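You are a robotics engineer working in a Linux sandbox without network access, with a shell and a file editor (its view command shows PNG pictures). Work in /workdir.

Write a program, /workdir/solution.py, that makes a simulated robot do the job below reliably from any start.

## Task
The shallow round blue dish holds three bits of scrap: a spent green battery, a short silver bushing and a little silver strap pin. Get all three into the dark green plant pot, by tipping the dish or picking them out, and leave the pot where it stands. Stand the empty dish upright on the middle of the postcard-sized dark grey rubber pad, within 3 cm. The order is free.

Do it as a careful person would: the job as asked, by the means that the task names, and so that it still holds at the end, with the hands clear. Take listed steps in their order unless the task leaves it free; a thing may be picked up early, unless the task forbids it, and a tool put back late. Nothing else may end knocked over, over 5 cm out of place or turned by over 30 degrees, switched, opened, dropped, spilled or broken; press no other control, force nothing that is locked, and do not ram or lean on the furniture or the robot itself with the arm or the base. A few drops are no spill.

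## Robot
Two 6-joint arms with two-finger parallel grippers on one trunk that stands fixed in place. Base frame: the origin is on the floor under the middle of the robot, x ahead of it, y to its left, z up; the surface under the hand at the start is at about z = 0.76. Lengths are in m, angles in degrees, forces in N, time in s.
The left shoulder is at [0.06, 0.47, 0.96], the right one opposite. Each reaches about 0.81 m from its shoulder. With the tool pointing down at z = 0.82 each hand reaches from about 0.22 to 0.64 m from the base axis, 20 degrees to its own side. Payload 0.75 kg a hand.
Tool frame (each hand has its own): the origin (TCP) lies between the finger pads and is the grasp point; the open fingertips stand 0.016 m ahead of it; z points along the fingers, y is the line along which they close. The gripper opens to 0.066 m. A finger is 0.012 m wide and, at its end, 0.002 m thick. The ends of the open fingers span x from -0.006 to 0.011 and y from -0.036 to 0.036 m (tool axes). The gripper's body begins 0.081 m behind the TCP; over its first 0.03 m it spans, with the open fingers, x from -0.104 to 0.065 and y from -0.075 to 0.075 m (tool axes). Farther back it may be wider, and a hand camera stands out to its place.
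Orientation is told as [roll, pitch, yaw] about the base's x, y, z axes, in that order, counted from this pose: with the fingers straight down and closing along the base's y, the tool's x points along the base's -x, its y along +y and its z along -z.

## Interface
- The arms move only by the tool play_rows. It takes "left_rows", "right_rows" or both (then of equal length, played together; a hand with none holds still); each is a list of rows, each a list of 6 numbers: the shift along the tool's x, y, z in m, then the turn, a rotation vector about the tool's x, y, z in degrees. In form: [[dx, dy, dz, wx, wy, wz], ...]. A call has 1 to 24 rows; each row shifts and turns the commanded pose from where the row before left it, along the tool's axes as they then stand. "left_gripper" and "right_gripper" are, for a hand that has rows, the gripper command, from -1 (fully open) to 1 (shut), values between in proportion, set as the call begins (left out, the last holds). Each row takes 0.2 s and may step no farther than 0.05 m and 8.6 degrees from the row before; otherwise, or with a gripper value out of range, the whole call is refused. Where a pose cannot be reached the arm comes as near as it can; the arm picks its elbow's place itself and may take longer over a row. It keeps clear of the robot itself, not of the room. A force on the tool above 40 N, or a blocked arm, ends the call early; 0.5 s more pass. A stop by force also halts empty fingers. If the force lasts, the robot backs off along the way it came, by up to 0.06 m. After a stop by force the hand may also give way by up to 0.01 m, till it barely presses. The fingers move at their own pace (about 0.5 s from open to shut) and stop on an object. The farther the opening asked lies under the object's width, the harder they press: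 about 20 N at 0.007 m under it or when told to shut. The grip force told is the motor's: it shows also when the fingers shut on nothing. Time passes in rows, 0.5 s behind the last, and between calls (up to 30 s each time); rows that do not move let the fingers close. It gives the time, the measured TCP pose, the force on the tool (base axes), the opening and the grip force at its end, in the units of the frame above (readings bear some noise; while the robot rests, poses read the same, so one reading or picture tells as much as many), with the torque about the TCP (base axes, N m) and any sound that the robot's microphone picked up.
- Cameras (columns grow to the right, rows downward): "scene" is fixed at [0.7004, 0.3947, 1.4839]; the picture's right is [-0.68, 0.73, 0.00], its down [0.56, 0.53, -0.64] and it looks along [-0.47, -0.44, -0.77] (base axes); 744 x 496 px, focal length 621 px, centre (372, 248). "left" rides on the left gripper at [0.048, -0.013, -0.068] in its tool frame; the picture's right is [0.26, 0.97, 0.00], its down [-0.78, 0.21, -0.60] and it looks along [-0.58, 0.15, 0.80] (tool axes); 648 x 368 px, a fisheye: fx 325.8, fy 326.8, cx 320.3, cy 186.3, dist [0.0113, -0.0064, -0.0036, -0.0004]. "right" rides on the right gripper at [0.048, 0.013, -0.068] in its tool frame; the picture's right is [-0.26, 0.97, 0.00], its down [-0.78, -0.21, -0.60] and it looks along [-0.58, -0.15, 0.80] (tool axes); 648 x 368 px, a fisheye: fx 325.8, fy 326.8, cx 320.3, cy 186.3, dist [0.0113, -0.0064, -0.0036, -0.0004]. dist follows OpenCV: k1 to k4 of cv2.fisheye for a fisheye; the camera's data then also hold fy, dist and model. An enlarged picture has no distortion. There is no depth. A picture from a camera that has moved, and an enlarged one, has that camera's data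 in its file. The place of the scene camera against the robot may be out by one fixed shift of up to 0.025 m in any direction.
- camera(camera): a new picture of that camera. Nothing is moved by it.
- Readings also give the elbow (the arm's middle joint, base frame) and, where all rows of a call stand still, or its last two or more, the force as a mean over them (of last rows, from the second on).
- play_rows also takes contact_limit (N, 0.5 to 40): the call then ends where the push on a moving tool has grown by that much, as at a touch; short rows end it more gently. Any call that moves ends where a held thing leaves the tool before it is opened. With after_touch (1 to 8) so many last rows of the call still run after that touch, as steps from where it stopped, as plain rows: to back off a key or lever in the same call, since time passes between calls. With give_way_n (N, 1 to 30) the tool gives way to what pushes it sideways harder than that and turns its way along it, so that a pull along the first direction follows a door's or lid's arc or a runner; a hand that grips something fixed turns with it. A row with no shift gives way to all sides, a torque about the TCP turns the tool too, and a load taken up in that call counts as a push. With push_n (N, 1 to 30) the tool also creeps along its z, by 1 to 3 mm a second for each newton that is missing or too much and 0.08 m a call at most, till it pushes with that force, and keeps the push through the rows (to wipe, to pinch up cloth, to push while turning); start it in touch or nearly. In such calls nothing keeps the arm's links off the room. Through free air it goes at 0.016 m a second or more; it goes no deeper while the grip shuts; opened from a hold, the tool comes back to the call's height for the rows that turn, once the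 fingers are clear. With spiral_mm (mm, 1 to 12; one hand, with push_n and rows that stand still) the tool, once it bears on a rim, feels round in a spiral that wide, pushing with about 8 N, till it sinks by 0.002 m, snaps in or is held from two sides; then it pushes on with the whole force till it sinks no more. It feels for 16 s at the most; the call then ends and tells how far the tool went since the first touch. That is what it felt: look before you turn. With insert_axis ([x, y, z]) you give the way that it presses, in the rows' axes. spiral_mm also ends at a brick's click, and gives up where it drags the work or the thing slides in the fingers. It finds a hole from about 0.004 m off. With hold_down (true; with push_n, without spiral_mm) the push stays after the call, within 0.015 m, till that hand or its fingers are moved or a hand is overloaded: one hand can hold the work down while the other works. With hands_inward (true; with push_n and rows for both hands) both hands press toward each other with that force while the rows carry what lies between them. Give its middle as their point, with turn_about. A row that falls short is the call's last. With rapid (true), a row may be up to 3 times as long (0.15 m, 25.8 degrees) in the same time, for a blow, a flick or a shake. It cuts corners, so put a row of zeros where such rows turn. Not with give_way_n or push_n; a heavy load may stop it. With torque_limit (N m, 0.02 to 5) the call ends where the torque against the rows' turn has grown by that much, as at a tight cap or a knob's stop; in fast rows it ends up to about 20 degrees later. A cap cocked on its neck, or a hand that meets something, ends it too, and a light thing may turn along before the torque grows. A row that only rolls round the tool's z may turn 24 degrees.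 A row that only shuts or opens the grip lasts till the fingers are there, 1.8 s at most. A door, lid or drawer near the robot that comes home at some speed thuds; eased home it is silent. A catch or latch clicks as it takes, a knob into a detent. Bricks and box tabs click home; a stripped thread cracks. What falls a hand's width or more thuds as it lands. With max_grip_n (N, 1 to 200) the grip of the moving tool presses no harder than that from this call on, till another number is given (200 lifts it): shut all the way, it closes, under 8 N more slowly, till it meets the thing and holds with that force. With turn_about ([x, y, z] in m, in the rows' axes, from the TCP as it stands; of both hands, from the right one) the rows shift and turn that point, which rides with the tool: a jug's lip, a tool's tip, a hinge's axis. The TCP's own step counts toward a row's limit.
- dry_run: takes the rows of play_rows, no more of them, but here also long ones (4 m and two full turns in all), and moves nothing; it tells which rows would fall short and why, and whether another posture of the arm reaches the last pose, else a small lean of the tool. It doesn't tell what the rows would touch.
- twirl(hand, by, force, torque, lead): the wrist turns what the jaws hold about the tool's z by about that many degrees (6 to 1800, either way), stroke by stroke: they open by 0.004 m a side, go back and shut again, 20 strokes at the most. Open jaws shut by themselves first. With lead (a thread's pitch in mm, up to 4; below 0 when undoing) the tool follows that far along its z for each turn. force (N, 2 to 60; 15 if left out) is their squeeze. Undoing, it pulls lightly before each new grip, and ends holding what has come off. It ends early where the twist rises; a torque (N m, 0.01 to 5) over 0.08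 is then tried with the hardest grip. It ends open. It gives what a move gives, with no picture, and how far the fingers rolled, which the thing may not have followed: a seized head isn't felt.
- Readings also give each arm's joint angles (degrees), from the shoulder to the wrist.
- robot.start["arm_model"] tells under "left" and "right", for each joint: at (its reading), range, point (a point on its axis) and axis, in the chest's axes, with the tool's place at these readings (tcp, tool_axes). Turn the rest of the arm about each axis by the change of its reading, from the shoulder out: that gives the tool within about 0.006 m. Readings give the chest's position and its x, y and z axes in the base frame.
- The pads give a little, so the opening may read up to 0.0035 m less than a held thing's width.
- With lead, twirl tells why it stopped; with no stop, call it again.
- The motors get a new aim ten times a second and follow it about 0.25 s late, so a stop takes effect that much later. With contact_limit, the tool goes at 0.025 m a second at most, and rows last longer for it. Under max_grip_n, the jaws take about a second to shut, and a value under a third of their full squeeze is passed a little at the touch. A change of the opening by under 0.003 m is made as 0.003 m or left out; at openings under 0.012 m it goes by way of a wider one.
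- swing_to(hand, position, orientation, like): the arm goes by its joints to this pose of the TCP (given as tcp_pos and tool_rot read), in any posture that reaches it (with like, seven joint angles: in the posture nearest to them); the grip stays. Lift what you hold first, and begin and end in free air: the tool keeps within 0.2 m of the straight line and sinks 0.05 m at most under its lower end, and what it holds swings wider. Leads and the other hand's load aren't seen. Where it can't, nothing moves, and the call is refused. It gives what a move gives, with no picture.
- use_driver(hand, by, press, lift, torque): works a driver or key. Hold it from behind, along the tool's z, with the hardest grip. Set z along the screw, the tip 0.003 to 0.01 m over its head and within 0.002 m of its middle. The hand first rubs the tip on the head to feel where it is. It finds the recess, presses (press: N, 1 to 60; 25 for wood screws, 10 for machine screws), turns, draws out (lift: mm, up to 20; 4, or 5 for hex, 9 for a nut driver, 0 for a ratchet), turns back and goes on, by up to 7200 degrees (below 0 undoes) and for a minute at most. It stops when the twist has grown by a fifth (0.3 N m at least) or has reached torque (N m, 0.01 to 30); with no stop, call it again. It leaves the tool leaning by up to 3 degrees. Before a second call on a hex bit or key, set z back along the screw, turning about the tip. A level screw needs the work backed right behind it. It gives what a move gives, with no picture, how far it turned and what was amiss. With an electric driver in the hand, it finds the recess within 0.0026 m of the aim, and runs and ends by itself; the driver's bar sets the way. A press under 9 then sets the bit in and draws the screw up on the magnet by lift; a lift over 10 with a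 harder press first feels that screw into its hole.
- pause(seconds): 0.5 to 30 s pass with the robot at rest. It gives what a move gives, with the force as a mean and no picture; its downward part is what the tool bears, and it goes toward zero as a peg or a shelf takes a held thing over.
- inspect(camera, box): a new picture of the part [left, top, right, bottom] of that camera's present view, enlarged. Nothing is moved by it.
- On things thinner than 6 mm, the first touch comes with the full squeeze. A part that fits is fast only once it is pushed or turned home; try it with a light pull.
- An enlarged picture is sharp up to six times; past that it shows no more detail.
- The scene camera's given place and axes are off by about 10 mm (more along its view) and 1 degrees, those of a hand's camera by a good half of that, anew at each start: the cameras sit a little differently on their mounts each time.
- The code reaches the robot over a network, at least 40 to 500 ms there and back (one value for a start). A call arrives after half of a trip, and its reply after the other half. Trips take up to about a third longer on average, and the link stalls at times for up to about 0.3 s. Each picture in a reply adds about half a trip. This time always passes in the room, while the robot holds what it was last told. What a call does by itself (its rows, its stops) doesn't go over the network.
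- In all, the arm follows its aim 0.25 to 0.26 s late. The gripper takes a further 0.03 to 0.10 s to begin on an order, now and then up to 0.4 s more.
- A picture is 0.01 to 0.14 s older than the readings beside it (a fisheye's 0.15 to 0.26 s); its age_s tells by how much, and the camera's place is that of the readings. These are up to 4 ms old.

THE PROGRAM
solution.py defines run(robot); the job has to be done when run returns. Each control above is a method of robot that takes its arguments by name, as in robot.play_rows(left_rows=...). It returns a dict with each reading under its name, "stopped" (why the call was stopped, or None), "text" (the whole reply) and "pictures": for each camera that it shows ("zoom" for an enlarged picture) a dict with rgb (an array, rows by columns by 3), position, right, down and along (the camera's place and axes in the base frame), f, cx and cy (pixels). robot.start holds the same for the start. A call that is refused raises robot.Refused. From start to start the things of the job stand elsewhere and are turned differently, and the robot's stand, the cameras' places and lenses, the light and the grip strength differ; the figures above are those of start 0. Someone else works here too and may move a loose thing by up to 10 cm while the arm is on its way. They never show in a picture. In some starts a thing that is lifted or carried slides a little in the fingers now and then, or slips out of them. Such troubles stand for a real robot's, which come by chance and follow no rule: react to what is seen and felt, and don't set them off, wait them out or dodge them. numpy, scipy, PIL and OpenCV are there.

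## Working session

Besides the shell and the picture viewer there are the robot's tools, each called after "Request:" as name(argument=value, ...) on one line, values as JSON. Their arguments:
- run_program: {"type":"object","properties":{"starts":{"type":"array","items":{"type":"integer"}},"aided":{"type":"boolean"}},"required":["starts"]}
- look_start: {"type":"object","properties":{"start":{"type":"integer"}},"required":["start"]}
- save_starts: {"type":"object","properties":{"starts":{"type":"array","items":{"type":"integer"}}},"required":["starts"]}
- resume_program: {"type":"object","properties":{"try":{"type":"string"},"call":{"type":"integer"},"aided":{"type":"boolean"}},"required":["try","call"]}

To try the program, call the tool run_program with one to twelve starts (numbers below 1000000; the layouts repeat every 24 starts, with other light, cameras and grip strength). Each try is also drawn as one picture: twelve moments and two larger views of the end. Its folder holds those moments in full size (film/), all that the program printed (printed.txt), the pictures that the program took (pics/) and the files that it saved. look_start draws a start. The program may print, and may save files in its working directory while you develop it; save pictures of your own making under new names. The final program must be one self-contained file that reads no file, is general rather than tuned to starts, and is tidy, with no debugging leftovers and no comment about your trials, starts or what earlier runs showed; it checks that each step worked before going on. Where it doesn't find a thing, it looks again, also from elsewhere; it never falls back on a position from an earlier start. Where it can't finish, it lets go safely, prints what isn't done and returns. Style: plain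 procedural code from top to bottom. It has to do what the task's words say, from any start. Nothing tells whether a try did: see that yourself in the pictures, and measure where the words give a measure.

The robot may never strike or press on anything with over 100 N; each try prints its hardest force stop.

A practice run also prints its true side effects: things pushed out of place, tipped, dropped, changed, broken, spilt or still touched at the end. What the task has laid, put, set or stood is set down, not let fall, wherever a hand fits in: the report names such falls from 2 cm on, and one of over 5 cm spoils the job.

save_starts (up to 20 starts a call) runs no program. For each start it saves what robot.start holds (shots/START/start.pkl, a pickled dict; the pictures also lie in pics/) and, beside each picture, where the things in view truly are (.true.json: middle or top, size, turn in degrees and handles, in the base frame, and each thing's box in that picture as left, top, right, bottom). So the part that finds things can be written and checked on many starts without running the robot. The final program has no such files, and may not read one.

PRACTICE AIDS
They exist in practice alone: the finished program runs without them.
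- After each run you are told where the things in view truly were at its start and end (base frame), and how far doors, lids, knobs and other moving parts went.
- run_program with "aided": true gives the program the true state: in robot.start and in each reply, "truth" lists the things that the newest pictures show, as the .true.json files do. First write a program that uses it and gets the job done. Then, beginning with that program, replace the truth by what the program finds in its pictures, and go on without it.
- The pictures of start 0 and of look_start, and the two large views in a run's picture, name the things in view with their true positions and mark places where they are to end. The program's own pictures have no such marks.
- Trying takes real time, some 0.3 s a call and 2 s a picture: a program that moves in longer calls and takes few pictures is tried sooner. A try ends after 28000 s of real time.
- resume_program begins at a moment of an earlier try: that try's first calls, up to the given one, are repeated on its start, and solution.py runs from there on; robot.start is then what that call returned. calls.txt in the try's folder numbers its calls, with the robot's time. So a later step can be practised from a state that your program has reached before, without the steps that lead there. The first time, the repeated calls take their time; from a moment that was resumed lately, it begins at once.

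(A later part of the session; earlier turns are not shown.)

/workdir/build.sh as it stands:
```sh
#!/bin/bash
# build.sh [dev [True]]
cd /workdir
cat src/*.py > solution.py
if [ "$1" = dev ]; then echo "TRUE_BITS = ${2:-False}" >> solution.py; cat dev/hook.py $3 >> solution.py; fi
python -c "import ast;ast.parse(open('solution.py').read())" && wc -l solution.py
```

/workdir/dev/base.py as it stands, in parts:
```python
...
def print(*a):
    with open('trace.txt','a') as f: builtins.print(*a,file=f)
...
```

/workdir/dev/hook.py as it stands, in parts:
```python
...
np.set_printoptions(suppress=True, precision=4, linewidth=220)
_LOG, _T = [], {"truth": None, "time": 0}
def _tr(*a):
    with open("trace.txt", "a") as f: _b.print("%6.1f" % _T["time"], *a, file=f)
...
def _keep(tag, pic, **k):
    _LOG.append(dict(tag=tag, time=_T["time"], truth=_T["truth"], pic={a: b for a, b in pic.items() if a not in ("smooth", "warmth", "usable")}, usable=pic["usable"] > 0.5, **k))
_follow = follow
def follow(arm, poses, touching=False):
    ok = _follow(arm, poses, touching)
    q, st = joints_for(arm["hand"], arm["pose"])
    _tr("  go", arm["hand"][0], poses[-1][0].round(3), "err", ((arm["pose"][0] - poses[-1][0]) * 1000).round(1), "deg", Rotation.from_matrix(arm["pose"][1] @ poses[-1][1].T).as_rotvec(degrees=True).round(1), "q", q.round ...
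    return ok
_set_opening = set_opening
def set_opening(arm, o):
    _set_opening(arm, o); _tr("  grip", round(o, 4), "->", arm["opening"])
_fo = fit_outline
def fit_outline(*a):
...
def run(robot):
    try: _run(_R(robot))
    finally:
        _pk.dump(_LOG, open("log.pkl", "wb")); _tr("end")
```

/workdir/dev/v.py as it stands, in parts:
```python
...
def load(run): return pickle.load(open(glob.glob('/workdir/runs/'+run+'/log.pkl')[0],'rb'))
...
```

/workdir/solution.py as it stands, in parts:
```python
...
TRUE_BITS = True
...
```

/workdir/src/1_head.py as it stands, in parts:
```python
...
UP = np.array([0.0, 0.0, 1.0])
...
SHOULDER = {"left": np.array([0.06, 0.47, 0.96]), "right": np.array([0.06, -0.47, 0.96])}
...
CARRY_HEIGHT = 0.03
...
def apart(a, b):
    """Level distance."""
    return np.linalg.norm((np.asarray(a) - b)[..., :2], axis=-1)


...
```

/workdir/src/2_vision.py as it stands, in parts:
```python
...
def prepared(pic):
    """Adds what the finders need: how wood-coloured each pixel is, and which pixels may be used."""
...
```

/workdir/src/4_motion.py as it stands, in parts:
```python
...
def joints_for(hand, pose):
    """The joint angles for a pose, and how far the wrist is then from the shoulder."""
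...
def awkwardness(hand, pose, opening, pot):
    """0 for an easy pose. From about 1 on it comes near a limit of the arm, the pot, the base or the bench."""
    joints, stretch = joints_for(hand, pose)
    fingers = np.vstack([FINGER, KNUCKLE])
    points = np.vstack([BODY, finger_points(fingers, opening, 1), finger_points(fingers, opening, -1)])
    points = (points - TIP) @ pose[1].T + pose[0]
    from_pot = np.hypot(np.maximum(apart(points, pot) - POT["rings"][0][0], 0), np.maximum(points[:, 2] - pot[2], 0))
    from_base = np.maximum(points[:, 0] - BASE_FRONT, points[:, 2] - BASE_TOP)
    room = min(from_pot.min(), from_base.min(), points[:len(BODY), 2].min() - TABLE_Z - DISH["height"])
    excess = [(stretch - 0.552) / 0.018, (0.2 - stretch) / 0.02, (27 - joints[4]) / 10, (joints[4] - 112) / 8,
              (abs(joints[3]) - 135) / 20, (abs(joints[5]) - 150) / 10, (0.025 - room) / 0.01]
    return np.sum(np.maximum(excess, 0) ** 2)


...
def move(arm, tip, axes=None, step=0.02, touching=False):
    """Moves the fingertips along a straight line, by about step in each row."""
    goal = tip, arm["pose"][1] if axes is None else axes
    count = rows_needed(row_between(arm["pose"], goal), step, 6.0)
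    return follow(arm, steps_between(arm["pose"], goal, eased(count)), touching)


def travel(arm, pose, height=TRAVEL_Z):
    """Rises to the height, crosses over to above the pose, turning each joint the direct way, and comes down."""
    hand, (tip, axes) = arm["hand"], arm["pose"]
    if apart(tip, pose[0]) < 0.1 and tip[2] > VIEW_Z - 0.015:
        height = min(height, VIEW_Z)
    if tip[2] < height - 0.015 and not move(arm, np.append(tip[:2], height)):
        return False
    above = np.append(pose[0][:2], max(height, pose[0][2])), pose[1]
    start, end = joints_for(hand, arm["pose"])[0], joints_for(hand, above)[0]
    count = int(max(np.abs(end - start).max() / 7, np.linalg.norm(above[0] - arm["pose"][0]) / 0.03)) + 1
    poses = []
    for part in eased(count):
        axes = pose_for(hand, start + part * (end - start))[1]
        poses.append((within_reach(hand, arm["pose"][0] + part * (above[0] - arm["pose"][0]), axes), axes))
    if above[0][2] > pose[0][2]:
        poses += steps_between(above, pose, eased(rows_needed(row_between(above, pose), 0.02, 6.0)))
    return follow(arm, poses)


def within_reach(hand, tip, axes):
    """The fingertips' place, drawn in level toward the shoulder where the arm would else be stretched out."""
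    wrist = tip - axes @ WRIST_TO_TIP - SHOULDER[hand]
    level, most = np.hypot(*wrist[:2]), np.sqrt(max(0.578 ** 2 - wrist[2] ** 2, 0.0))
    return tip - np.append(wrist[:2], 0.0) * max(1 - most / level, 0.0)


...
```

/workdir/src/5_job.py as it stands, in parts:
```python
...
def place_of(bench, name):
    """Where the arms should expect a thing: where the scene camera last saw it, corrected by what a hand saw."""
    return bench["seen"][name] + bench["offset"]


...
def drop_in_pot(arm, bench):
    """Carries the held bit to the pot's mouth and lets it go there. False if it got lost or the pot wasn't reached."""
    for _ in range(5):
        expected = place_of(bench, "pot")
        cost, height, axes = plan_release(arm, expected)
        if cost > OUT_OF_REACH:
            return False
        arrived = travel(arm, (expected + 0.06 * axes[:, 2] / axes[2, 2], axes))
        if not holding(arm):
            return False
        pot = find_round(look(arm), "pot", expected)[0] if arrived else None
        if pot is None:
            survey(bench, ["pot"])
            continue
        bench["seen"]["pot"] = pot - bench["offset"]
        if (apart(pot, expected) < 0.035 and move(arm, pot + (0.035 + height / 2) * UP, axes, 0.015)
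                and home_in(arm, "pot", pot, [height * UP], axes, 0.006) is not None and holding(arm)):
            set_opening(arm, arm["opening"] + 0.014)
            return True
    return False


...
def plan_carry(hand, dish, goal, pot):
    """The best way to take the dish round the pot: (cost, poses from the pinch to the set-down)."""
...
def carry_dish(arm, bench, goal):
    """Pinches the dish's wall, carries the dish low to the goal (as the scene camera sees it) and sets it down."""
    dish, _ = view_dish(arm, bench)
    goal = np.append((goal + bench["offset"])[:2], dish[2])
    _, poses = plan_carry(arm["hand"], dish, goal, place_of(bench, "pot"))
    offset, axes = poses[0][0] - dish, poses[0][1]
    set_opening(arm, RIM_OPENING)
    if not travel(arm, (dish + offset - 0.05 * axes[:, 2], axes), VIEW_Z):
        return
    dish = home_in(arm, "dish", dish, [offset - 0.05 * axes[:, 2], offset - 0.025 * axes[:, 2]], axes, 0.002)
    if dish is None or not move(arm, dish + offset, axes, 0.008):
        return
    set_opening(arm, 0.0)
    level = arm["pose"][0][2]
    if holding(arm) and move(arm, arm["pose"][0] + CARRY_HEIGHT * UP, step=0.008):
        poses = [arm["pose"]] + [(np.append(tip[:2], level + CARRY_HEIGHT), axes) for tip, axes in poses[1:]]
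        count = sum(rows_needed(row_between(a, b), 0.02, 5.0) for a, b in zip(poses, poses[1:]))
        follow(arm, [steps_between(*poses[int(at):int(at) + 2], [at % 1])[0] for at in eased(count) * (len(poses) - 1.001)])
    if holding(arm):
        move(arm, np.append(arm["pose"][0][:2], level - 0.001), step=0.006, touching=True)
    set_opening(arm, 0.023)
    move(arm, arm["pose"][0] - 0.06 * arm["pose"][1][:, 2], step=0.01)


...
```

```bash
cd /workdir; cat > dev/s.sh <<'E'
#!/bin/bash
# short summary of traces
for d in "$@"; do echo "== $d"; grep -E "STOP stop|None|False|grip 0.0 |mount|plan_release|plan_carry|carry_dish" $d/trace.txt | grep -vE "vs true None$|park|carry_dish" | sed -E 's/ +/ /g; s/stopped in row//; s/; the commanded.*//' | cut -c1-70 | tr '\n' '|'; echo; done
E
chmod +x dev/s.sh; dev/s.sh runs/009*; grep -E "hand .* None lean" runs/009*/trace.txt | cut -c1-120; grep -n -A32 "plan_carry" runs/009_start13/trace.txt | cut -c1-165 | sed -n 1,75p
```

```text
== runs/009_start0
 0.0 mount [ 2.3 -3.2 -4.6] (1.0, 0.75)| 0.0 mount [-8.8 1.4 1.1] (1.0, 0.92)| 23.2 mount [ 2.2 -3.2 -4.5] (1.0, 0.86)| 53.6 grip 0.0 -> 0.0134| 53.6 plan_release -> (0.96, 0.01, 50)| 78.4 mount [ 0. -0. -0.] (1.0, 0.91)| 106.5 grip 0.0 -> 0.0086| 106.5 plan_release -> (1.08, 0.01, 50)| 133.8 mount [-0. 0.1 -0.1] (1.0, 1.0)| 157.3 grip 0.0 -> 0.0106| 157.3 plan_release -> (1.23, 0.01, 55)| 217.5 plan_carry -> 0.16| 245.9 grip 0.0 -> 0.0042|
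== runs/009_start10
 0.0 mount [-0.8 -2.5 1. ] (1.0, 0.72)| 0.0 mount [-4.1 4.4 2. ] (1.0, 0.81)| 22.3 mount [-0.8 -2.4 0.9] (1.0, 0.78)| 25.3 mount [ 0. 0. -0.] (1.0, 0.73)| 51.8 grip 0.0 -> 0.013| 51.8 plan_release -> (0.81, 0.01, 45)| 72.7 mount [-0. -0. 0.1] (1.0, 1.0)| 93.0 grip 0.0 -> 0.0104| 93.0 plan_release -> (0.97, 0.01, 45)| 138.1 grip 0.0 -> 0.0086| 138.1 plan_release -> (0.83, 0.01, 45)| 182.4 plan_carry -> 1.26| 204.9 grip 0.0 -> 0.0043|
== runs/009_start13
 0.0 mount [ 2.1 5.3 -1.7] (1.0, 0.81)| 0.0 mount [-0.9 -1.6 -0.3] (1.0, 0.91)| 22.7 mount [-0. 0. -0.1] (1.0, 0.94)| 25.8 mount [ 0. -0. -0.] (1.0, 1.0)| 55.2 grip 0.0 -> 0.0131| 55.2 plan_release -> (1.05, 0.01, 50)| 102.6 grip 0.0 -> 0.0067| 102.6 plan_release -> (1.14, 0.01, 55)| 145.1 grip 0.0 -> 0.0106| 145.1 plan_release -> (1.42, 0.01, 60)| 195.6 plan_carry -> 0.12| 218.2 grip 0.0 -> 0.0044| 253.4 plan_carry -> 0.09| 277.8 grip 0.0 -> 0.0042| 311.8 plan_carry -> 0.08| 339.0 grip 0.0 -> 0.0042| 373.3 plan_carry -> 0.08| 399.0 grip 0.0 -> 0.004| 433.2 plan_carry -> 0.08| 457.6 grip 0.0 -> 0.0036|
== runs/009_start19
 0.0 mount [ 1.1 -7.2 -17.7] (1.0, 0.53)| 0.0 mount [ 3.1 1.4 -8.9] (1.0, 0.92)| 26.7 mount [-4.4 -0.8 -2.5] (1.0, 0.84)| 29.7 mount [ 0. 0. -0.2] (1.0, 0.88)| 56.1 grip 0.0 -> 0.0| 56.1 pick_from_dish -> False| 67.5 mount [-0. 0. 0.] (1.0, 1.0)| 83.8 grip 0.0 -> 0.0133| 83.8 plan_release -> (1.65, 0.01, 65)| 131.5 grip 0.0 -> 0.0068| 131.5 plan_release -> (2.23, 0.01, 70)| 150.7 home_in -> None| 150.7 plan_release -> (3.25, 0.01, 75)| 196.5 grip 0.0 -> 0.0105| 196.5 plan_release -> (2.15, 0.01, 70)| 251.3 plan_carry -> 0.06| 274.1 grip 0.0 -> 0.0034|
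== runs/009_start22
 0.0 mount [0.1 4.4 3.1] (1.0, 0.84)| 0.0 mount [3.7 4.2 0.9] (1.0, 0.97)| 22.3 mount [-0. 0.1 0. ] (1.0, 1.0)| 49.9 grip 0.0 -> 0.0131| 49.9 plan_release -> (1.26, 0.01, 50)| 107.1 grip 0.0 -> 0.0064| 107.1 plan_release -> (1.15, 0.01, 55)| 155.3 grip 0.0 -> 0.0106| 155.3 plan_release -> (1.41, 0.01, 60)| 211.1 plan_carry -> 0.08| 236.2 grip 0.0 -> 0.0045|
== runs/009_start7
 0.0 mount [-0.8 2.2 5.5] (1.0, 0.84)| 0.0 mount [-2.6 -1.3 -7.2] (1.0, 0.61)| 21.8 mount [ 0. -0. -0.2] (1.0, 0.8)| 25.2 mount [-0.1 0. 0.1] (1.0, 0.94)| 56.4 grip 0.0 -> 0.0132| 56.4 plan_release -> (0.41, 0.01, 25)| 78.3 mount [ 0. -0. -0.1] (1.0, 0.98)| 100.5 grip 0.0 -> 0.0088| 100.5 plan_release -> (0.54, 0.01, 30)| 140.5 grip 0.0 -> 0.0104| 140.5 plan_release -> (0.49, 0.01, 30)| 185.3 plan_carry -> 0.5| 211.2 grip 0.0 -> 0.0036| 255.8 plan_carry -> 0.06| 281.0 grip 0.0 -> 0.0044| 319.6 plan_carry -> 0.25| 347.9 grip 0.0 -> 0.004|
runs/009_start19/trace.txt: 150.7 see#27 hand pot None lean [0. 0.] (0.17, 0.9) vs true None
127: 195.6 plan_carry -> 0.12
128- 198.7   grip 0.026 -> 0.026
129- 210.5   go l [0.436 0.194 0.818] err [-3.9 -1.6 -1.8] deg [ 0.2  0.1 -0.6] q [-27.  34. 101. -43.  30. -11.] st 0.385 F [1.8, -0.7, 6.2] w 0.026 
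130- 211.7   go l [0.436 0.194 0.818] err [-2.3 -1.1 -0.4] deg [ 0.1  0.4 -0.5] q [-27.  34. 101. -43.  31. -12.] st 0.387 F [-12.3, 4.2, 2.0] w 0.026 
131- 211.7 see#33 hand dish [0.437  0.1253 0.7765] lean [1.7 0.5] (0.55, 1.0) vs true [-12.  -6.  -8.]
132- 214.2   go l [0.42  0.172 0.788] err [ 0.7 -0.5  2.5] deg [ 0.   0.2 -0. ] q [-31.  37. 102. -49.  25.  -9.] st 0.382 F [2.9, 0.5, 5.8] w 0.026 
133- 214.2 see#34 hand dish [0.437  0.123  0.7781] lean [1.5 0.3] (0.57, 1.0) vs true [-12.  -8.  -6.]
134- 214.2 home_in -> [0.437  0.123  0.7781]
135- 216.8   go l [0.424 0.158 0.768] err [2.1 0.1 1.1] deg [-0.  -0.2 -0. ] q [-32.  42.  99. -52.  23.  -6.] st 0.392 F [-9.6, 7.1, 7.4] w 0.026 
136- 218.2   grip 0.0 -> 0.0044
137- 220.4   go l [0.428 0.156 0.8  ] err [-2.9  0.6 -3.4] deg [0.3 1.  0.2] q [-33.  38.  99. -45.  25. -15.] st 0.393 F [-0.1, -0.2, -10.9] w 0.0044 
138- 225.9   go l [0.297 0.058 0.8  ] err [ 0.9  2.6 -1.1] deg [ 0.3 -0.6  0.3] q [-51.  37. 100. -45.  26. -11.] st 0.389 F [-9.2, 10.3, 1.7] w 0.0044 
139- 228.4   go l [0.298 0.061 0.769] err [0.6 1.2 3.7] deg [-0.2 -0.6  0.2] q [-51.  40. 101. -53.  23.  -3.] st 0.385 F [-0.5, 3.8, 14.0] w 0.0044 
140- 229.8   grip 0.023 -> 0.0234
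141- 232.6   go l [0.298 0.094 0.819] err [-1.7  1.4  1.6] deg [-0.2  0.2 -0.1] q [-48.  30. 106. -44.  28.  -9.] st 0.364 F [8.9, -10.5, -9.5] w 0.0234 
142- 232.6 carry_dish -> None
143- 235.1   go l [0.296 0.095 0.915] err [ 1.1 -0.8  1. ] deg [-0.1 -0.1 -0. ] q [-48.  19. 100. -30.  42. -27.] st 0.389 F [0.0, -0.1, -10.1] w 0.0234 
144- 240.3   go l [0.31 0.47 1.03] err [ 1.9 -2.  -1.4] deg [-1.  -0.4 -1.1] q [  0.  -9. 102.  -1.  86.   2.] st 0.381 F [-10.4, -2.3, -8.2] w 0.0234 
145- 240.3 park -> None
146- 240.3 park -> None
147- 240.3 see#35 scene dish [0.2647 0.0565 0.7835] lean [0. 0.] (1.0, 0.97) vs true [-44.  29.  -4.]
148- 240.3 see#35 scene pot [ 0.3657 -0.1352  0.845 ] lean [0. 0.] (1.0, 0.98) vs true [-41.  26.   0.]
149- 240.3 find_pad -> [0.2431 0.0435 0.762 ]
150- 243.8   grip 0.066 -> 0.0659
151- 253.4   go l [0.316 0.034 0.895] err [ 2.3 -2.   0.9] deg [-0.3 -0.8 -0.8] q [-70.  38.  74.  28.  61.  99.] st 0.483 F [1.9, -3.2, 5.9] w 0.0659 
152- 253.4 see#36 hand dish [0.3198 0.0292 0.7888] lean [ 0.6 -0.4] (1.0, 1.0) vs true [11.  1.  2.]
153- 253.4 see#37 scene dish [0.265  0.0566 0.7835] lean [0. 0.] (1.0, 0.97) vs true [-44.  29.  -4.]
154- 253.4 see#37 scene pot [ 0.3656 -0.1352  0.845 ] lean [0. 0.] (1.0, 0.98) vs true [-41.  26.   0.]
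155: 253.4 plan_carry -> 0.09
156- 256.6   grip 0.026 -> 0.0258
157- 268.4   go l [0.319 0.092 0.822] err [-1.5 -4.1  1.2] deg [-0.6  0.9  0.9] q [-46.  32. 102. -45.  30. -12.] st 0.380 F [2.9, -0.6, 7.5] w 0.0258 
158- 269.6   go l [0.319 0.092 0.822] err [-1.9 -0.  -1.6] deg [0.3 0.1 0.1] q [-46.  32. 103. -43.  30. -12.] st 0.378 F [10.8, -11.5, -6.7] w 0.0258 
159- 269.6 see#38 hand dish [0.2982 0.0287 0.78  ] lean [0.9 1. ] (0.53, 0.86) vs true [-11.   1.  -7.]
160- 272.2   go l [0.298 0.079 0.791] err [1.5 1.  0.6] deg [ 0.4 -0.4 -0.3] q [-50.  36. 104. -49.  24.  -7.] st 0.372 F [2.6, -0.3, 6.6] w 0.0258 
161- 272.2 see#39 hand dish [0.2967 0.0259 0.7819] lean [1.4 0.2] (0.56, 0.94) vs true [-12.  -2.  -5.]
162- 273.7   go l [0.296 0.076 0.793] err [-0.4  0.2 -1. ] deg [-0.1  0.5  0.8] q [-50.  36. 104. -51.  24.  -7.] st 0.372 F [4.3, -2.2, 4.7] w 0.0258 
163- 273.7 see#40 hand dish [0.2969 0.0255 0.7818] lean [1.4 0.2] (0.57, 0.91) vs true [-12.  -3.  -5.]
164- 273.7 home_in -> [0.2969 0.0255 0.7818]
165- 276.4   go l [0.297 0.063 0.771] err [ 2.6 -2.6  3.3] deg [-0.2 -0.6 -0.6] q [-51.  40. 101. -53.  23.  -5.] st 0.385 F [-4.0, 7.1, 5.7] w 0.0258 
166- 277.8   grip 0.0 -> 0.0042
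167- 280.0   go l [0.299 0.059 0.805] err [-3.3  1.7 -2.5] deg [ 0.4  0.6 -0.6] q [-52.  36. 101. -46.  26. -12.] st 0.386 F [4.3, -6.1, -10.4] w 0.0042 
168- 283.7   go l [0.299 0.054 0.805] err [-1.4  1.  -2.3] deg [0.1 0.3 0. ] q [-51.  37.  99. -44.  28. -13.] st 0.395 F [-3.2, 3.5, 2.2] w 0.0042 
169- 286.1   go l [0.298 0.055 0.774] err [-0.5 -1.1  1.9] deg [-0.5 -0.5 -0.5] q [-51.  41.  99. -52.  25.  -4.] st 0.393 F [2.4, -3.2, 5.3] w 0.0042 
170- 287.6   grip 0.023 -> 0.0232
171- 290.6   go l [0.3   0.084 0.827] err [ 1.5 -0.5  1.6] deg [ 0.1 -0.3  0.5] q [-49.  30. 104. -43.  30. -11.] st 0.374 F [8.2, -11.2, -8.3] w 0.0232 
172- 290.6 carry_dish -> None
173- 293.0   go l [0.301 0.084 0.915] err [ 0.3  0.6 -0.4] deg [-0.1  0.4 -0.1] q [-48.  21.  98. -31.  42. -26.] st 0.397 F [-0.2, -0.8, -10.8] w 0.0232 
174- 298.2   go l [0.31 0.47 1.03] err [-0.1 -2.2 -2.1] deg [-1.1 -0.3 -1.7] q [  0.  -9. 103.  -1.  86.   2.] st 0.379 F [-9.3, -0.8, -7.3] w 0.0232 
175- 298.2 park -> None
176- 298.2 park -> None
177- 298.2 see#41 scene dish [0.2634 0.0474 0.7835] lean [0. 0.] (1.0, 0.97) vs true [-45.  28.  -4.]
178- 298.2 see#41 scene pot [ 0.3657 -0.1352  0.845 ] lean [0. 0.] (1.0, 0.97) vs true [-41.  26.   0.]
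179- 298.2 find_pad -> [0.2432 0.0424 0.762 ]
180- 301.9   grip 0.066 -> 0.0659
181- 311.8   go l [0.318 0.02  0.895] err [ 1.9  0.1 -2.9] deg [ 0.6 -1.  -0.8] q [-70.  41.  70.  28.  63.  99.] st 0.495 F [1.8, -3.6, 6.1] w 0.0659 
182- 311.8 see#42 hand dish [0.3181 0.0198 0.7886] lean [ 0.6 -0.4] (1.0, 1.0) vs true [10.  1.  2.]
183- 311.8 see#43 scene dish [0.2636 0.0473 0.7835] lean [0. 0.] (1.0, 0.96) vs true [-44.  28.  -4.]
184- 311.8 see#43 scene pot [ 0.3657 -0.1352  0.845 ] lean [0. 0.] (1.0, 0.98) vs true [-41.  26.   0.]
185: 311.8 plan_carry -> 0.08
186- 315.1   grip 0.026 -> 0.026
187- 326.8   go l [0.318 0.082 0.821] err [-3.7 -4.9  2.8] deg [-0.7  1.   0.9] q [-47.  33. 101. -44.  30. -13.] st 0.387 F [0.3, -1.6, 5.5] w 0.026 
188- 328.1   go l [0.318 0.082 0.821] err [-0.3 -0.8  0.5] deg [-0.2  0.   0.1] q [-47.  33. 101. -43.  30. -12.] st 0.386 F [0.9, -0.3, 5.3] w 0.026 
189- 328.1 see#44 hand dish [0.2962 0.0188 0.7793] lean [ 1.7 -0.5] (0.55, 0.91) vs true [-12.  -0.  -8.]
190- 330.6   go l [0.296 0.069 0.791] err [2.4 0.4 1. ] deg [-0.1 -0.   0.4] q [-51.  37. 102. -49.  25.  -8.] st 0.380 F [4.1, -1.1, 5.6] w 0.026 
191- 330.6 see#45 hand dish [0.2954 0.0166 0.7811] lean [ 1.2 -0. ] (0.55, 0.97) vs true [-13.  -2.  -6.]
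192- 332.1   go l [0.296 0.067 0.792] err [ 2.8 -2.   1.2] deg [-0.2 -0.4 -0. ] q [-51.  37. 102. -49.  25.  -9.] st 0.382 F [-7.6, 10.5, 4.0] w 0.026 
193- 332.1 see#46 hand dish [0.296  0.0166 0.7811] lean [ 1.3 -0.2] (0.58, 0.96) vs true [-12.  -2.  -6.]
194- 333.6   go l [0.296 0.067 0.792] err [-2.3 -0.5 -0.9] deg [ 0.2  0.2 -0.3] q [-51.  37. 102. -48.  25.  -9.] st 0.381 F [-0.7, -0.2, 2.9] w 0.026 
195- 333.6 see#47 hand dish [0.2959 0.0166 0.7807] lean [ 1.2 -0.2] (0.61, 0.97) vs true [-12.  -2.  -6.]
196- 335.1   go l [0.296 0.067 0.792] err [-0.8 -0.2 -0.6] deg [0.2 0.2 0.3] q [-51.  37. 102. -48.  25. -10.] st 0.381 F [0.2, -1.0, 5.1] w 0.026 
197- 335.1 see#48 hand dish [0.2957 0.0165 0.781 ] lean [ 1.3 -0.2] (0.57, 0.97) vs true [-12.  -2.  -6.]
198- 335.1 home_in -> [0.2957 0.0165 0.781 ]
199- 337.6   go l [0.296 0.054 0.771] err [ 0.1 -0.1  3.1] deg [-0.4 -0.2 -0.2] q [-52.  41. 100. -53.  23.  -5.] st 0.389 F [-6.6, 9.9, 6.9] w 0.026 
200- 339.0   grip 0.0 -> 0.0042
201- 341.3   go l [0.296 0.053 0.804] err [-1.9 -1.  -0.2] deg [ 0.3 -0.1 -0.6] q [-53.  37.  99. -44.  26. -14.] st 0.392 F [-0.7, -0.5, -11.3] w 0.0042 
```

```bash
cd /workdir; cat > dev/mv.py <<'E'
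import sys,pickle,numpy as np
for d in sys.argv[1:]:
    L=pickle.load(open(d+'/log.pkl','rb'));last={};print('==',d)
    for i,e in enumerate(L):
        for t in e['truth'] or []:
            if t['name'] in('plant pot','pick dish','parts pad'):
                c=np.array(t['centre'])
                if t['name'] in last and np.linalg.norm(c-last[t['name']][0])>0.0018: print('  ',t['name'],'moved',((c-last[t['name']][0])*1000).round(),'between #%d (%.0f s) and #%d (%.0f s)'%(*last[t['name']][1:],i,e['time']),e['tag'])
                last[t['name']]=(c,i,e['time'])
E
python dev/mv.py runs/009*; sed -n 8,50p runs/009_start19/trace.txt | grep -v "scene\|park\|plan_pick" | cut -c1-170;  grep -B3 -A10 "plan_release" runs/009_start19/trace.txt | grep -v "scene\|park\|plan_pick"| cut -c1-170 | tail -45
```

```text
== runs/009_start0
   plant pot moved [  2. -11.   0.] between #8 (67 s) and #9 (78 s) hand dish
   pick dish moved [1. 2. 0.] between #20 (152 s) and #21 (171 s) hand pot
   pick dish moved [-225. -101.    2.] between #32 (241 s) and #33 (271 s) scene dish
== runs/009_start10
   pick dish moved [0. 2. 0.] between #14 (89 s) and #15 (106 s) hand pot
   pick dish moved [-141. -204.    2.] between #35 (201 s) and #36 (232 s) scene dish
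== runs/009_start13
   plant pot moved [ 3. -7.  0.] between #12 (68 s) and #13 (78 s) hand dish
   pick dish moved [-140. -103.    2.] between #34 (214 s) and #35 (240 s) scene dish
   pick dish moved [-1. -9.  0.] between #40 (274 s) and #41 (298 s) scene dish
   pick dish moved [2. 0. 0.] between #48 (335 s) and #49 (360 s) scene dish
   pick dish moved [ 1. -2.  0.] between #55 (395 s) and #56 (420 s) scene dish
== runs/009_start19
   pick dish moved [3. 0. 0.] between #7 (52 s) and #8 (68 s) hand dish
   plant pot moved [  4. -13.   0.] between #16 (102 s) and #17 (111 s) hand dish
   pick dish moved [-147. -147.    2.] between #46 (270 s) and #47 (301 s) scene dish
== runs/009_start22
   pick dish moved [-2.  0.  0.] between #5 (45 s) and #6 (58 s) hand pot
   plant pot moved [ 1. -3.  0.] between #7 (64 s) and #8 (77 s) hand dish
   pick dish moved [-2. -2.  0.] between #21 (151 s) and #22 (168 s) hand pot
   pick dish moved [-163. -181.    2.] between #31 (232 s) and #32 (263 s) scene dish
== runs/009_start7
   pick dish moved [-128. -232.    2.] between #35 (206 s) and #36 (239 s) scene dish
   pick dish moved [-19.   6.   0.] between #42 (276 s) and #43 (305 s) scene dish
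   pick dish moved [7. 6. 0.] between #50 (343 s) and #51 (372 s) scene dish
  13.5 find_pad -> [ 0.2847 -0.1121  0.762 ]
  17.0   grip 0.066 -> 0.066
  26.7   go l [0.423 0.047 0.895] err [ 0.7 -4.3  8.8] deg [-1.3 -1.  -0.1] q [-59.  47.  57.  26.  67. 102.] st 0.533 F [1.3, -2.7, 5.5] w 0.066 
  26.7 mount [-4.4 -0.8 -2.5] (1.0, 0.84)
  26.7 see#1 hand dish [0.4498 0.0414 0.7785] lean [0.6 1.1] (1.0, 1.0) vs true [-0. 11. -5.]
  29.7   go l [0.45  0.041 0.895] err [-7.2 -2.  -4. ] deg [ 0.9 -0.3 -0.1] q [-57.  50.  55.  24.  65. 113.] st 0.538 F [-12.3, 15.6, -0.2] w 0.066 
  29.7 mount [ 0.   0.  -0.2] (1.0, 0.88)
  29.7 see#3 hand dish [0.4485 0.0414 0.7792] lean [0.1 0.4] (1.0, 1.0) vs true [-1. 11. -5.]
  29.7 bits#5 [(array([12.,  0.]), array([  0., -18.])), (array([-16., -16.]), array([0., 0.])), (array([-16.,  16.]), array([0., 0.]))] true [array([12.,  0.]), array([-
  33.7   grip 0.025 -> 0.0248
  49.1   go l [0.461 0.041 0.806] err [ 1.5  1.5 -1.4] deg [-0.  -0.2 -0.2] q [ -43.   61.   47.  -10.   64. -130.] st 0.555 F [-6.4, 5.4, 4.2] w 0.0248 
  50.4   go l [0.461 0.041 0.806] err [ 0.7  1.5 -2.4] deg [ 0.2  0.3 -0.1] q [ -43.   61.   47.  -10.   64. -130.] st 0.556 F [-13.8, 13.8, 1.7] w 0.0248 
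  50.4 see#6 hand dish [0.4506 0.0363 0.7838] lean [-0.1  0.6] (0.52, 1.0) vs true [ 1.  6. -0.]
  52.0   go l [0.463 0.036 0.795] err [ 0.5 -0.5  0.6] deg [ 0.1  0.3 -0.2] q [ -44.   63.   44.  -10.   65. -130.] st 0.562 F [-18.4, 18.3, 1.7] w 0.0248 
  52.0 see#7 hand dish [0.451  0.0362 0.7838] lean [0.  1.1] (0.56, 1.0) vs true [ 1.  6. -0.]
  52.0 home_in -> [0.451  0.0362 0.7838]
  54.6   go l [0.463 0.036 0.771] err [ 5.6 -6.1 11.8] deg [-1.2 -1.2 -0. ] q [ -44.   65.   44.  -10.   61. -130.] st 0.561 F [3.8, -2.0, 6.2] w 0.0248 
  56.1   grip 0.0 -> 0.0
  56.1 pick_from_dish -> False
  58.0   grip 0.025 -> 0.0251
  60.3   go l [0.468 0.029 0.844] err [ -6.4   4.  -13.4] deg [ 1.3  1.5 -0.2] q [ -44.   61.   42.   -9.   69. -131.] st 0.566 F [-1.4, -0.6, -8.0] w 0.0251 
  62.2   grip 0.066 -> 0.0657
  64.8   go l [0.462 0.033 0.915] err [-0.5 -1.7  0.6] deg [-0.2 -0.3 -0.1] q [ -44.   58.   31.   -8.   82. -133.] st 0.583 F [-1.0, 0.2, -9.1] w 0.0657 
  67.5   go l [0.449 0.041 0.895] err [ 4.5 -2.4  6.4] deg [-1.  -1.1  0.1] q [ -40.   49.   54.  -24.   64. -114.] st 0.540 F [4.1, -3.4, 4.4] w 0.0657 
  67.5 mount [-0.  0.  0.] (1.0, 1.0)
  67.5 see#8 hand dish [0.45   0.0348 0.784 ] lean [-0.1  0.3] (1.0, 1.0) vs true [-3.  5. -0.]
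  67.5 bits#10 [(array([ 6., -1.]), array([ -1., -18.])), (array([-17., -16.]), array([0., 0.])), (array([-17.,  15.]), array([0., 0.]))] true [array([ 6., -1.]), array([
  71.3   grip 0.025 -> 0.0257
  74.8   go l [0.456 0.034 0.811] err [ 3.9 -0.8  5.4] deg [-0.1 -0.1  0.5] q [ -44.   62.   44.  -10.   67. -129.] st 0.563 F [3.4, -2.1, 5.4] w 0.0257 
  76.1   go l [0.456 0.034 0.811] err [ 0.8 -0.7 -2.2] deg [-0.  -0.2  0. ] q [ -44.   62.   45.  -10.   65. -129.] st 0.560 F [18.0, -17.1, -2.1] w 0.0257 
 100.6 see#15 hand pot [ 0.4703 -0.1491  0.8484] lean [0.8 0.4] (0.31, 1.0) vs true [4. 3. 3.]
 102.2   go l [ 0.47  -0.149  0.858] err [ 1.6  0.2 -2.2] deg [-0.   0.2  0.4] q [-50.  70.  43. -81.  24. -88.] st 0.563 F [15.7, -18.2, -11.0] w 0.0133 
 102.2 see#16 hand pot [ 0.4712 -0.1495  0.849 ] lean [-0.1  1.3] (0.41, 1.0) vs true [5. 2. 4.]
 102.2 home_in -> [ 0.4712 -0.1495  0.849 ]
 104.0   grip 0.0273 -> 0.0273
--
 130.1   go l [0.437 0.021 0.771] err [ 3.8 -2.7  6.8] deg [-0.6 -0.8  0.2] q [-47.  67.  40.  -7.  67. -86.] st 0.570 F [3.2, -2.7, 4.2] w 0.0254 
 131.5   grip 0.0 -> 0.0068
 131.5 pick_from_dish -> True
 131.5 plan_release -> (2.23, 0.01, 70)
 135.0   go l [0.441 0.018 0.915] err [-2.   0.4 -0.1] deg [ 0.2  0.2 -0.7] q [-47.  62.  24.  -6.  89. -87.] st 0.593 F [-20.8, 23.3, -6.2] w 0.0068 
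 142.0   go l [0.433 0.002 0.906] err [-1.   2.   2.3] deg [0.3 0.  0.3] q [ -40.   42.   92. -115.   39.  -44.] st 0.422 F [1.6, -0.7, 4.7] w 0.0068 
 142.0 see#25 hand pot [ 0.4784 -0.1698  0.8566] lean [ 0.1 -1. ] (0.42, 0.9) vs true [ 8. -5. 12.]
 147.1   go l [ 0.478 -0.17   0.897] err [  1.1   3.3 -13.7] deg [1.4 0.7 0.7] q [-50.  72.  36. -78.  25. -93.] st 0.577 F [-10.0, 12.9, 6.6] w 0.0068 
 148.8   go l [ 0.478 -0.17   0.867] err [-0.6 -0.3 -3.2] deg [ 0.7  0.1 -0.1] q [-50.  75.  34. -83.  25. -88.] st 0.579 F [-14.3, 15.6, 9.1] w 0.0068 
 148.8 see#26 hand pot [ 0.4747 -0.1612  0.8495] lean [-0.2  0.2] (0.23, 0.96) vs true [5. 4. 5.]
 150.7   go l [ 0.475 -0.161  0.86 ] err [ 0.5 -5.1 15. ] deg [-1.3 -1.2 -0.3] q [-50.  73.  39. -92.  26. -77.] st 0.572 F [14.6, -20.0, -12.6] w 0.0068 
 150.7 see#27 hand pot None lean [0. 0.] (0.17, 0.9) vs true None
 150.7 home_in -> None
 150.7 plan_release -> (3.25, 0.01, 75)
 153.3   go l [ 0.475 -0.166  0.915] err [-0.4  0.9  1. ] deg [-0.   0.1  0.1] q [-50.  68.  39. -84.  26. -87.] st 0.571 F [7.2, -10.5, -8.5] w 0.0068 
 157.1   go l [0.427 0.048 0.917] err [ 0.3  2.2 -1.2] deg [-0.3  0.1  0.7] q [ -34.   39.  101. -121.   49.  -35.] st 0.384 F [11.5, -9.1, -8.4] w 0.0068 
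 157.1 see#28 hand pot [ 0.4827 -0.1676  0.8588] lean [-0.7 -0.7] (0.48, 1.0) vs true [13. -3. 14.]
 164.0   go l [ 0.483 -0.168  0.899] err [2.1 0.9 3.7] deg [ 0.1 -0.5  0.4] q [-49.  72.  38. -95.  26. -76.] st 0.574 F [-13.3, 17.6, 6.5] w 0.0068 
 165.9   go l [ 0.483 -0.168  0.869] err [ 0.2  0.8 -1.4] deg [ 0.3 -0.2  0.1] q [ -49.   76.   37. -101.   27.  -70.] st 0.575 F [-10.1, 12.1, 7.5] w 0.0068 
 165.9 see#29 hand pot [ 0.4768 -0.1634  0.8508] lean [-0.2  0.8] (0.23, 1.0) vs true [7. 2. 6.]
 167.5   go l [ 0.477 -0.163  0.861] err [ 1.4 -0.1  3.3] deg [ 0.2 -0.1  0. ] q [ -49.   74.   40. -105.   27.  -66.] st 0.569 F [17.1, -18.8, -10.3] w 0.0068 
 167.5 see#30 hand pot [ 0.4775 -0.1638  0.8513] lean [-0.2  1.1] (0.28, 0.97) vs true [7. 1. 6.]
 167.5 home_in -> [ 0.4775 -0.1638  0.8513]
 169.3   grip 0.0208 -> 0.0208
--
 195.0   go l [0.437 0.052 0.77 ] err [1.8 0.6 2.5] deg [-0.1 -0.4 -0.1] q [-48.  61.  52.   1.  60.  -9.] st 0.544 F [2.3, -3.4, 5.2] w 0.0248 
 196.5   grip 0.0 -> 0.0105
 196.5 pick_from_dish -> True
 196.5 plan_release -> (2.15, 0.01, 70)
 200.2   go l [0.439 0.052 0.915] err [ 1.1  0.9 -2.1] deg [ 0.2  0.2 -0.5] q [-48.  53.  40.   1.  81.  -7.] st 0.570 F [-1.0, 0.7, -8.4] w 0.0105 
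 209.8   go l [ 0.337 -0.059  0.905] err [-3.6  1.2  1.5] deg [ 0.3  0.1 -1. ] q [-74.  42.  92. 117.  38.  43.] st 0.419 F [0.0, -2.3, 5.2] w 0.0105 
 209.8 see#36 hand pot [ 0.491  -0.1482  0.8474] lean [ 0.2 -1. ] (0.43, 0.87) vs true [22. 16.  2.]
 215.2   go l [ 0.491 -0.148  0.887] err [ -4.8  -1.6 -15.1] deg [ 1.1  1.1 -0.9] q [-62.  70.  43.  89.  22.  82.] st 0.564 F [-7.7, 11.7, 6.6] w 0.0105 
 216.8   go l [ 0.491 -0.148  0.857] err [-0.6  0.7 -1.1] deg [0.1 0.4 0.1] q [-62.  72.  43.  96.  23.  74.] st 0.564 F [-7.5, 13.9, 7.4] w 0.0105 
 216.8 see#37 hand pot [ 0.4857 -0.152   0.8459] lean [0.1 0.3] (0.34, 0.95) vs true [17. 12.  1.]
 218.5   go l [ 0.486 -0.152  0.856] err [ 2.8  1.6 -1.8] deg [0.  0.2 0.2] q [-62.  73.  42.  96.  24.  75.] st 0.566 F [-8.9, 16.7, 8.0] w 0.0105 
 218.5 see#38 hand pot [ 0.4853 -0.1521  0.846 ] lean [0.1 0.6] (0.37, 0.93) vs true [16. 12.  1.]
 218.5 home_in -> [ 0.4853 -0.1521  0.846 ]
 220.1   grip 0.0245 -> 0.0245
```

```bash
cd /workdir; python - <<'E'
s=open('src/5_job.py').read()
s=s.replace('''    goal = np.append((goal + bench["offset"])[:2], dish[2])
    _, poses = plan_carry(arm["hand"], dish, goal, place_of(bench, "pot"))
''','''    way = np.append((goal - bench["seen"]["dish"])[:2], 0.0)
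    _, poses = plan_carry(arm["hand"], dish, dish + way, place_of(bench, "pot"))
''')
s=s.replace('''        poses = [arm["pose"]] + [(np.append(tip[:2], level + CARRY_HEIGHT), axes) for tip, axes in poses[1:]]
''','''        shift = dish + offset + CARRY_HEIGHT * UP - poses[0][0]
        poses = [(tip + shift, axes) for tip, axes in poses]
''')
s=s.replace('''        arrived = travel(arm, (expected + 0.06 * axes[:, 2] / axes[2, 2], axes))
''','''        back = axes[:, 2] * [1, 1, 0] * min(0.055 / -axes[2, 2], 0.11)
        arrived = travel(arm, (expected + 0.055 * UP - back, axes))
''')
open('src/5_job.py','w').write(s)
s=open('src/4_motion.py').read()
s=s.replace("not move(arm, np.append(tip[:2], height)):","not move(arm, within_reach(hand, np.append(tip[:2], height), axes)):")
s=s.replace("(stretch - 0.552) / 0.018","(stretch - 0.556) / 0.018").replace("0.578 ** 2","0.575 ** 2")
open('src/4_motion.py','w').write(s)
s=open('dev/hook.py').read()
s=s.replace('''    ok = _follow(arm, poses, touching)
''','''    q0 = joints_for(arm["hand"], arm["pose"])[0]; c0 = joints_for(arm["hand"], arm["command"])[0]
    ok = _follow(arm, poses, touching)
    _MV.append(dict(q0=q0, c0=c0, path=np.array([joints_for(arm["hand"], p)[0] for p in poses]), c=joints_for(arm["hand"], arm["command"])[0], q=joints_for(arm["hand"], arm["pose"])[0], rising=arm["rising"].copy(), touching=touching, ok=ok, hand=arm["hand"], reach=apart(poses[-1][0], SHOULDER[arm["hand"]]) + 0.02, F=_T["last"][arm["hand"] + "_force"], time=_T["time"]))
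''').replace('_LOG, _T =','_MV = []\n_LOG, _T =').replace('_pk.dump(_LOG, open("log.pkl", "wb"))','_pk.dump(_LOG, open("log.pkl", "wb")); _pk.dump(_MV, open("moves.pkl", "wb"))')
s=s.replace('''    _set_opening(arm, o); _tr("  grip", round(o, 4), "->", arm["opening"])
''','''    p0, was = arm["pose"][0], arm["opening"]
    _set_opening(arm, o); _tr("  grip", round(o, 4), "->", arm["opening"], "drift", ((arm["pose"][0] - p0) * 1000).round(1))
    if 0.012 < was < 0.015 and o > was and p0[2] > 0.82 and TRUE_BITS:
        _keep("released", prepared(arm["robot"].camera(camera="scene")["pictures"]["scene"]))
''')
open('dev/hook.py','w').write(s)
E
./build.sh dev True
```

```text
871 solution.py
```

Request:
run_program(starts=[19,13,23,5], aided=true)

```text
start 19: the program ran to its end; ended at 303 s after 149 calls; force stops 0; side effects: none; picture: runs/010_start19/film.png
truly, at the start (base frame, m): aa battery middle [0.462, 0.03, 0.774], turned -90.0 degrees; plant pot middle [0.466, -0.152, 0.803], turned -3.0 degrees; tuner bushing middle [0.434, 0.014, 0.775], turned -90.0 degrees; strap pin middle [0.434, 0.046, 0.772], turned -90.0 degrees; pick dish middle [0.45, 0.03, 0.772], turned -90.0 degrees; parts pad middle [0.311, -0.13, 0.761], turned 118.0 degrees; buffing cloth middle [0.603, 0.228, 0.763], its own corners [[0.496, 0.325, 0.763], [0.504, 0.128, 0.763], [0.703, 0.135, 0.763], [0.695, 0.332, 0.763]], 100% lying open; sanding block middle [0.57, -0.18, 0.773], turned -20.0 degrees
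truly, at the end (base frame, m): aa battery middle [0.464, -0.168, 0.771], turned -59.0 degrees; plant pot middle [0.469, -0.166, 0.803], turned -3.0 degrees; tuner bushing middle [0.464, -0.146, 0.772], turned -24.0 degrees; strap pin middle [0.485, -0.149, 0.77], turned -121.0 degrees; pick dish middle [0.313, -0.128, 0.774], turned -110.0 degrees; parts pad middle [0.311, -0.13, 0.761], turned 118.0 degrees; guitar pick middle [0.531, 0.458, 0.761], turned 60.0 degrees; guitar pick middle [0.533, 0.584, 0.761], turned -40.0 degrees; guitar pick middle [0.559, 0.528, 0.761], turned 10.0 degrees; guitar pick middle [0.548, 0.641, 0.761], turned -90.0 degrees; guitar jack plug middle [0.63, 0.578, 0.767], turned 177.0 degrees
truly, parts that move: polisher switch turns from -24 (shut) to 24 (open) degrees: -24 at the start, -24 to -24 on the way, -24 at the end

start 13: the program ran to its end; ended at 231 s after 110 calls; force stops 0; side effects: none; picture: runs/010_start13/film.png
truly, at the start (base frame, m): aa battery middle [0.462, 0.13, 0.774], turned -90.0 degrees; plant pot middle [0.404, -0.155, 0.803], turned 179.0 degrees; tuner bushing middle [0.434, 0.114, 0.775], turned -90.0 degrees; strap pin middle [0.434, 0.146, 0.772], turned -90.0 degrees; pick dish middle [0.45, 0.13, 0.772], turned -90.0 degrees; parts pad middle [0.286, 0.016, 0.761], turned 151.0 degrees; buffing cloth middle [0.603, 0.328, 0.763], its own corners [[0.496, 0.425, 0.763], [0.504, 0.228, 0.763], [0.703, 0.235, 0.763], [0.695, 0.432, 0.763]], 100% lying open; sanding block middle [0.57, -0.08, 0.773], turned -20.0 degrees; rosewood blank middle [0.67, 0.05, 0.763], turned -87.0 degrees; cross screwdriver middle [0.55, -0.31, 0.775], turned -82.0 degrees
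truly, at the end (base frame, m): plant pot middle [0.4, -0.156, 0.803], turned 180.0 degrees; pick dish middle [0.292, 0.013, 0.774], turned -104.0 degrees; parts pad middle [0.286, 0.016, 0.761], turned 151.0 degrees; cross screwdriver middle [0.55, -0.31, 0.775], turned -82.0 degrees; buffing cloth middle [0.603, 0.328, 0.763], its own corners [[0.496, 0.425, 0.763], [0.504, 0.228, 0.763], [0.703, 0.235, 0.763], [0.695, 0.432, 0.763]], 100% lying open; flat screwdriver middle [0.605, -0.31, 0.775], turned -86.0 degrees

start 23: the program ran to its end; ended at 226 s after 105 calls; force stops 0; side effects: none; picture: runs/010_start23/film.png
truly, at the start (base frame, m): aa battery middle [0.462, 0.03, 0.774], turned -90.0 degrees; plant pot middle [0.436, -0.156, 0.803], turned -88.0 degrees; tuner bushing middle [0.434, 0.014, 0.775], turned -90.0 degrees; strap pin middle [0.434, 0.046, 0.772], turned -90.0 degrees; pick dish middle [0.45, 0.03, 0.772], turned -90.0 degrees; parts pad middle [0.306, -0.027, 0.761], turned 69.0 degrees; sanding block middle [0.57, -0.18, 0.773], turned -20.0 degrees; cross screwdriver middle [0.55, -0.41, 0.775], turned -82.0 degrees
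truly, at the end (base frame, m): plant pot middle [0.434, -0.156, 0.803], turned -87.0 degrees; pick dish middle [0.302, -0.027, 0.774], turned -110.0 degrees; parts pad middle [0.306, -0.027, 0.761], turned 69.0 degrees; cross screwdriver middle [0.55, -0.41, 0.775], turned -82.0 degrees; flat screwdriver middle [0.605, -0.41, 0.775], turned -86.0 degrees

start 5: the program ran to its end; ended at 257 s after 112 calls; force stops 0; side effects: none; picture: runs/010_start5/film.png
truly, at the start (base frame, m): aa battery middle [0.462, 0.13, 0.774], turned -90.0 degrees; plant pot middle [0.42, -0.138, 0.803], turned 167.0 degrees; tuner bushing middle [0.434, 0.114, 0.775], turned -90.0 degrees; strap pin middle [0.434, 0.146, 0.772], turned -90.0 degrees; pick dish middle [0.45, 0.13, 0.772], turned -90.0 degrees; parts pad middle [0.281, 0.002, 0.761], turned 22.0 degrees; sanding block middle [0.57, -0.08, 0.773], turned -20.0 degrees; cross screwdriver middle [0.55, -0.31, 0.775], turned -82.0 degrees; buffing cloth middle [0.603, 0.328, 0.763], its own corners [[0.496, 0.425, 0.763], [0.504, 0.228, 0.763], [0.703, 0.235, 0.763], [0.695, 0.432, 0.763]], 100% lying open; flat screwdriver middle [0.605, -0.31, 0.775], turned -86.0 degrees
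truly, at the end (base frame, m): aa battery middle [0.42, -0.158, 0.789], turned 103.0 degrees; plant pot middle [0.42, -0.143, 0.803], turned 167.0 degrees; pick dish middle [0.288, 0.001, 0.774], turned -113.0 degrees; parts pad middle [0.281, 0.002, 0.761], turned 22.0 degrees; cross screwdriver middle [0.55, -0.31, 0.775], turned -82.0 degrees; buffing cloth middle [0.603, 0.328, 0.763], its own corners [[0.496, 0.425, 0.763], [0.504, 0.228, 0.763], [0.703, 0.235, 0.763], [0.695, 0.432, 0.763]], 100% lying open; flat screwdriver middle [0.605, -0.31, 0.775], turned -86.0 degrees
```

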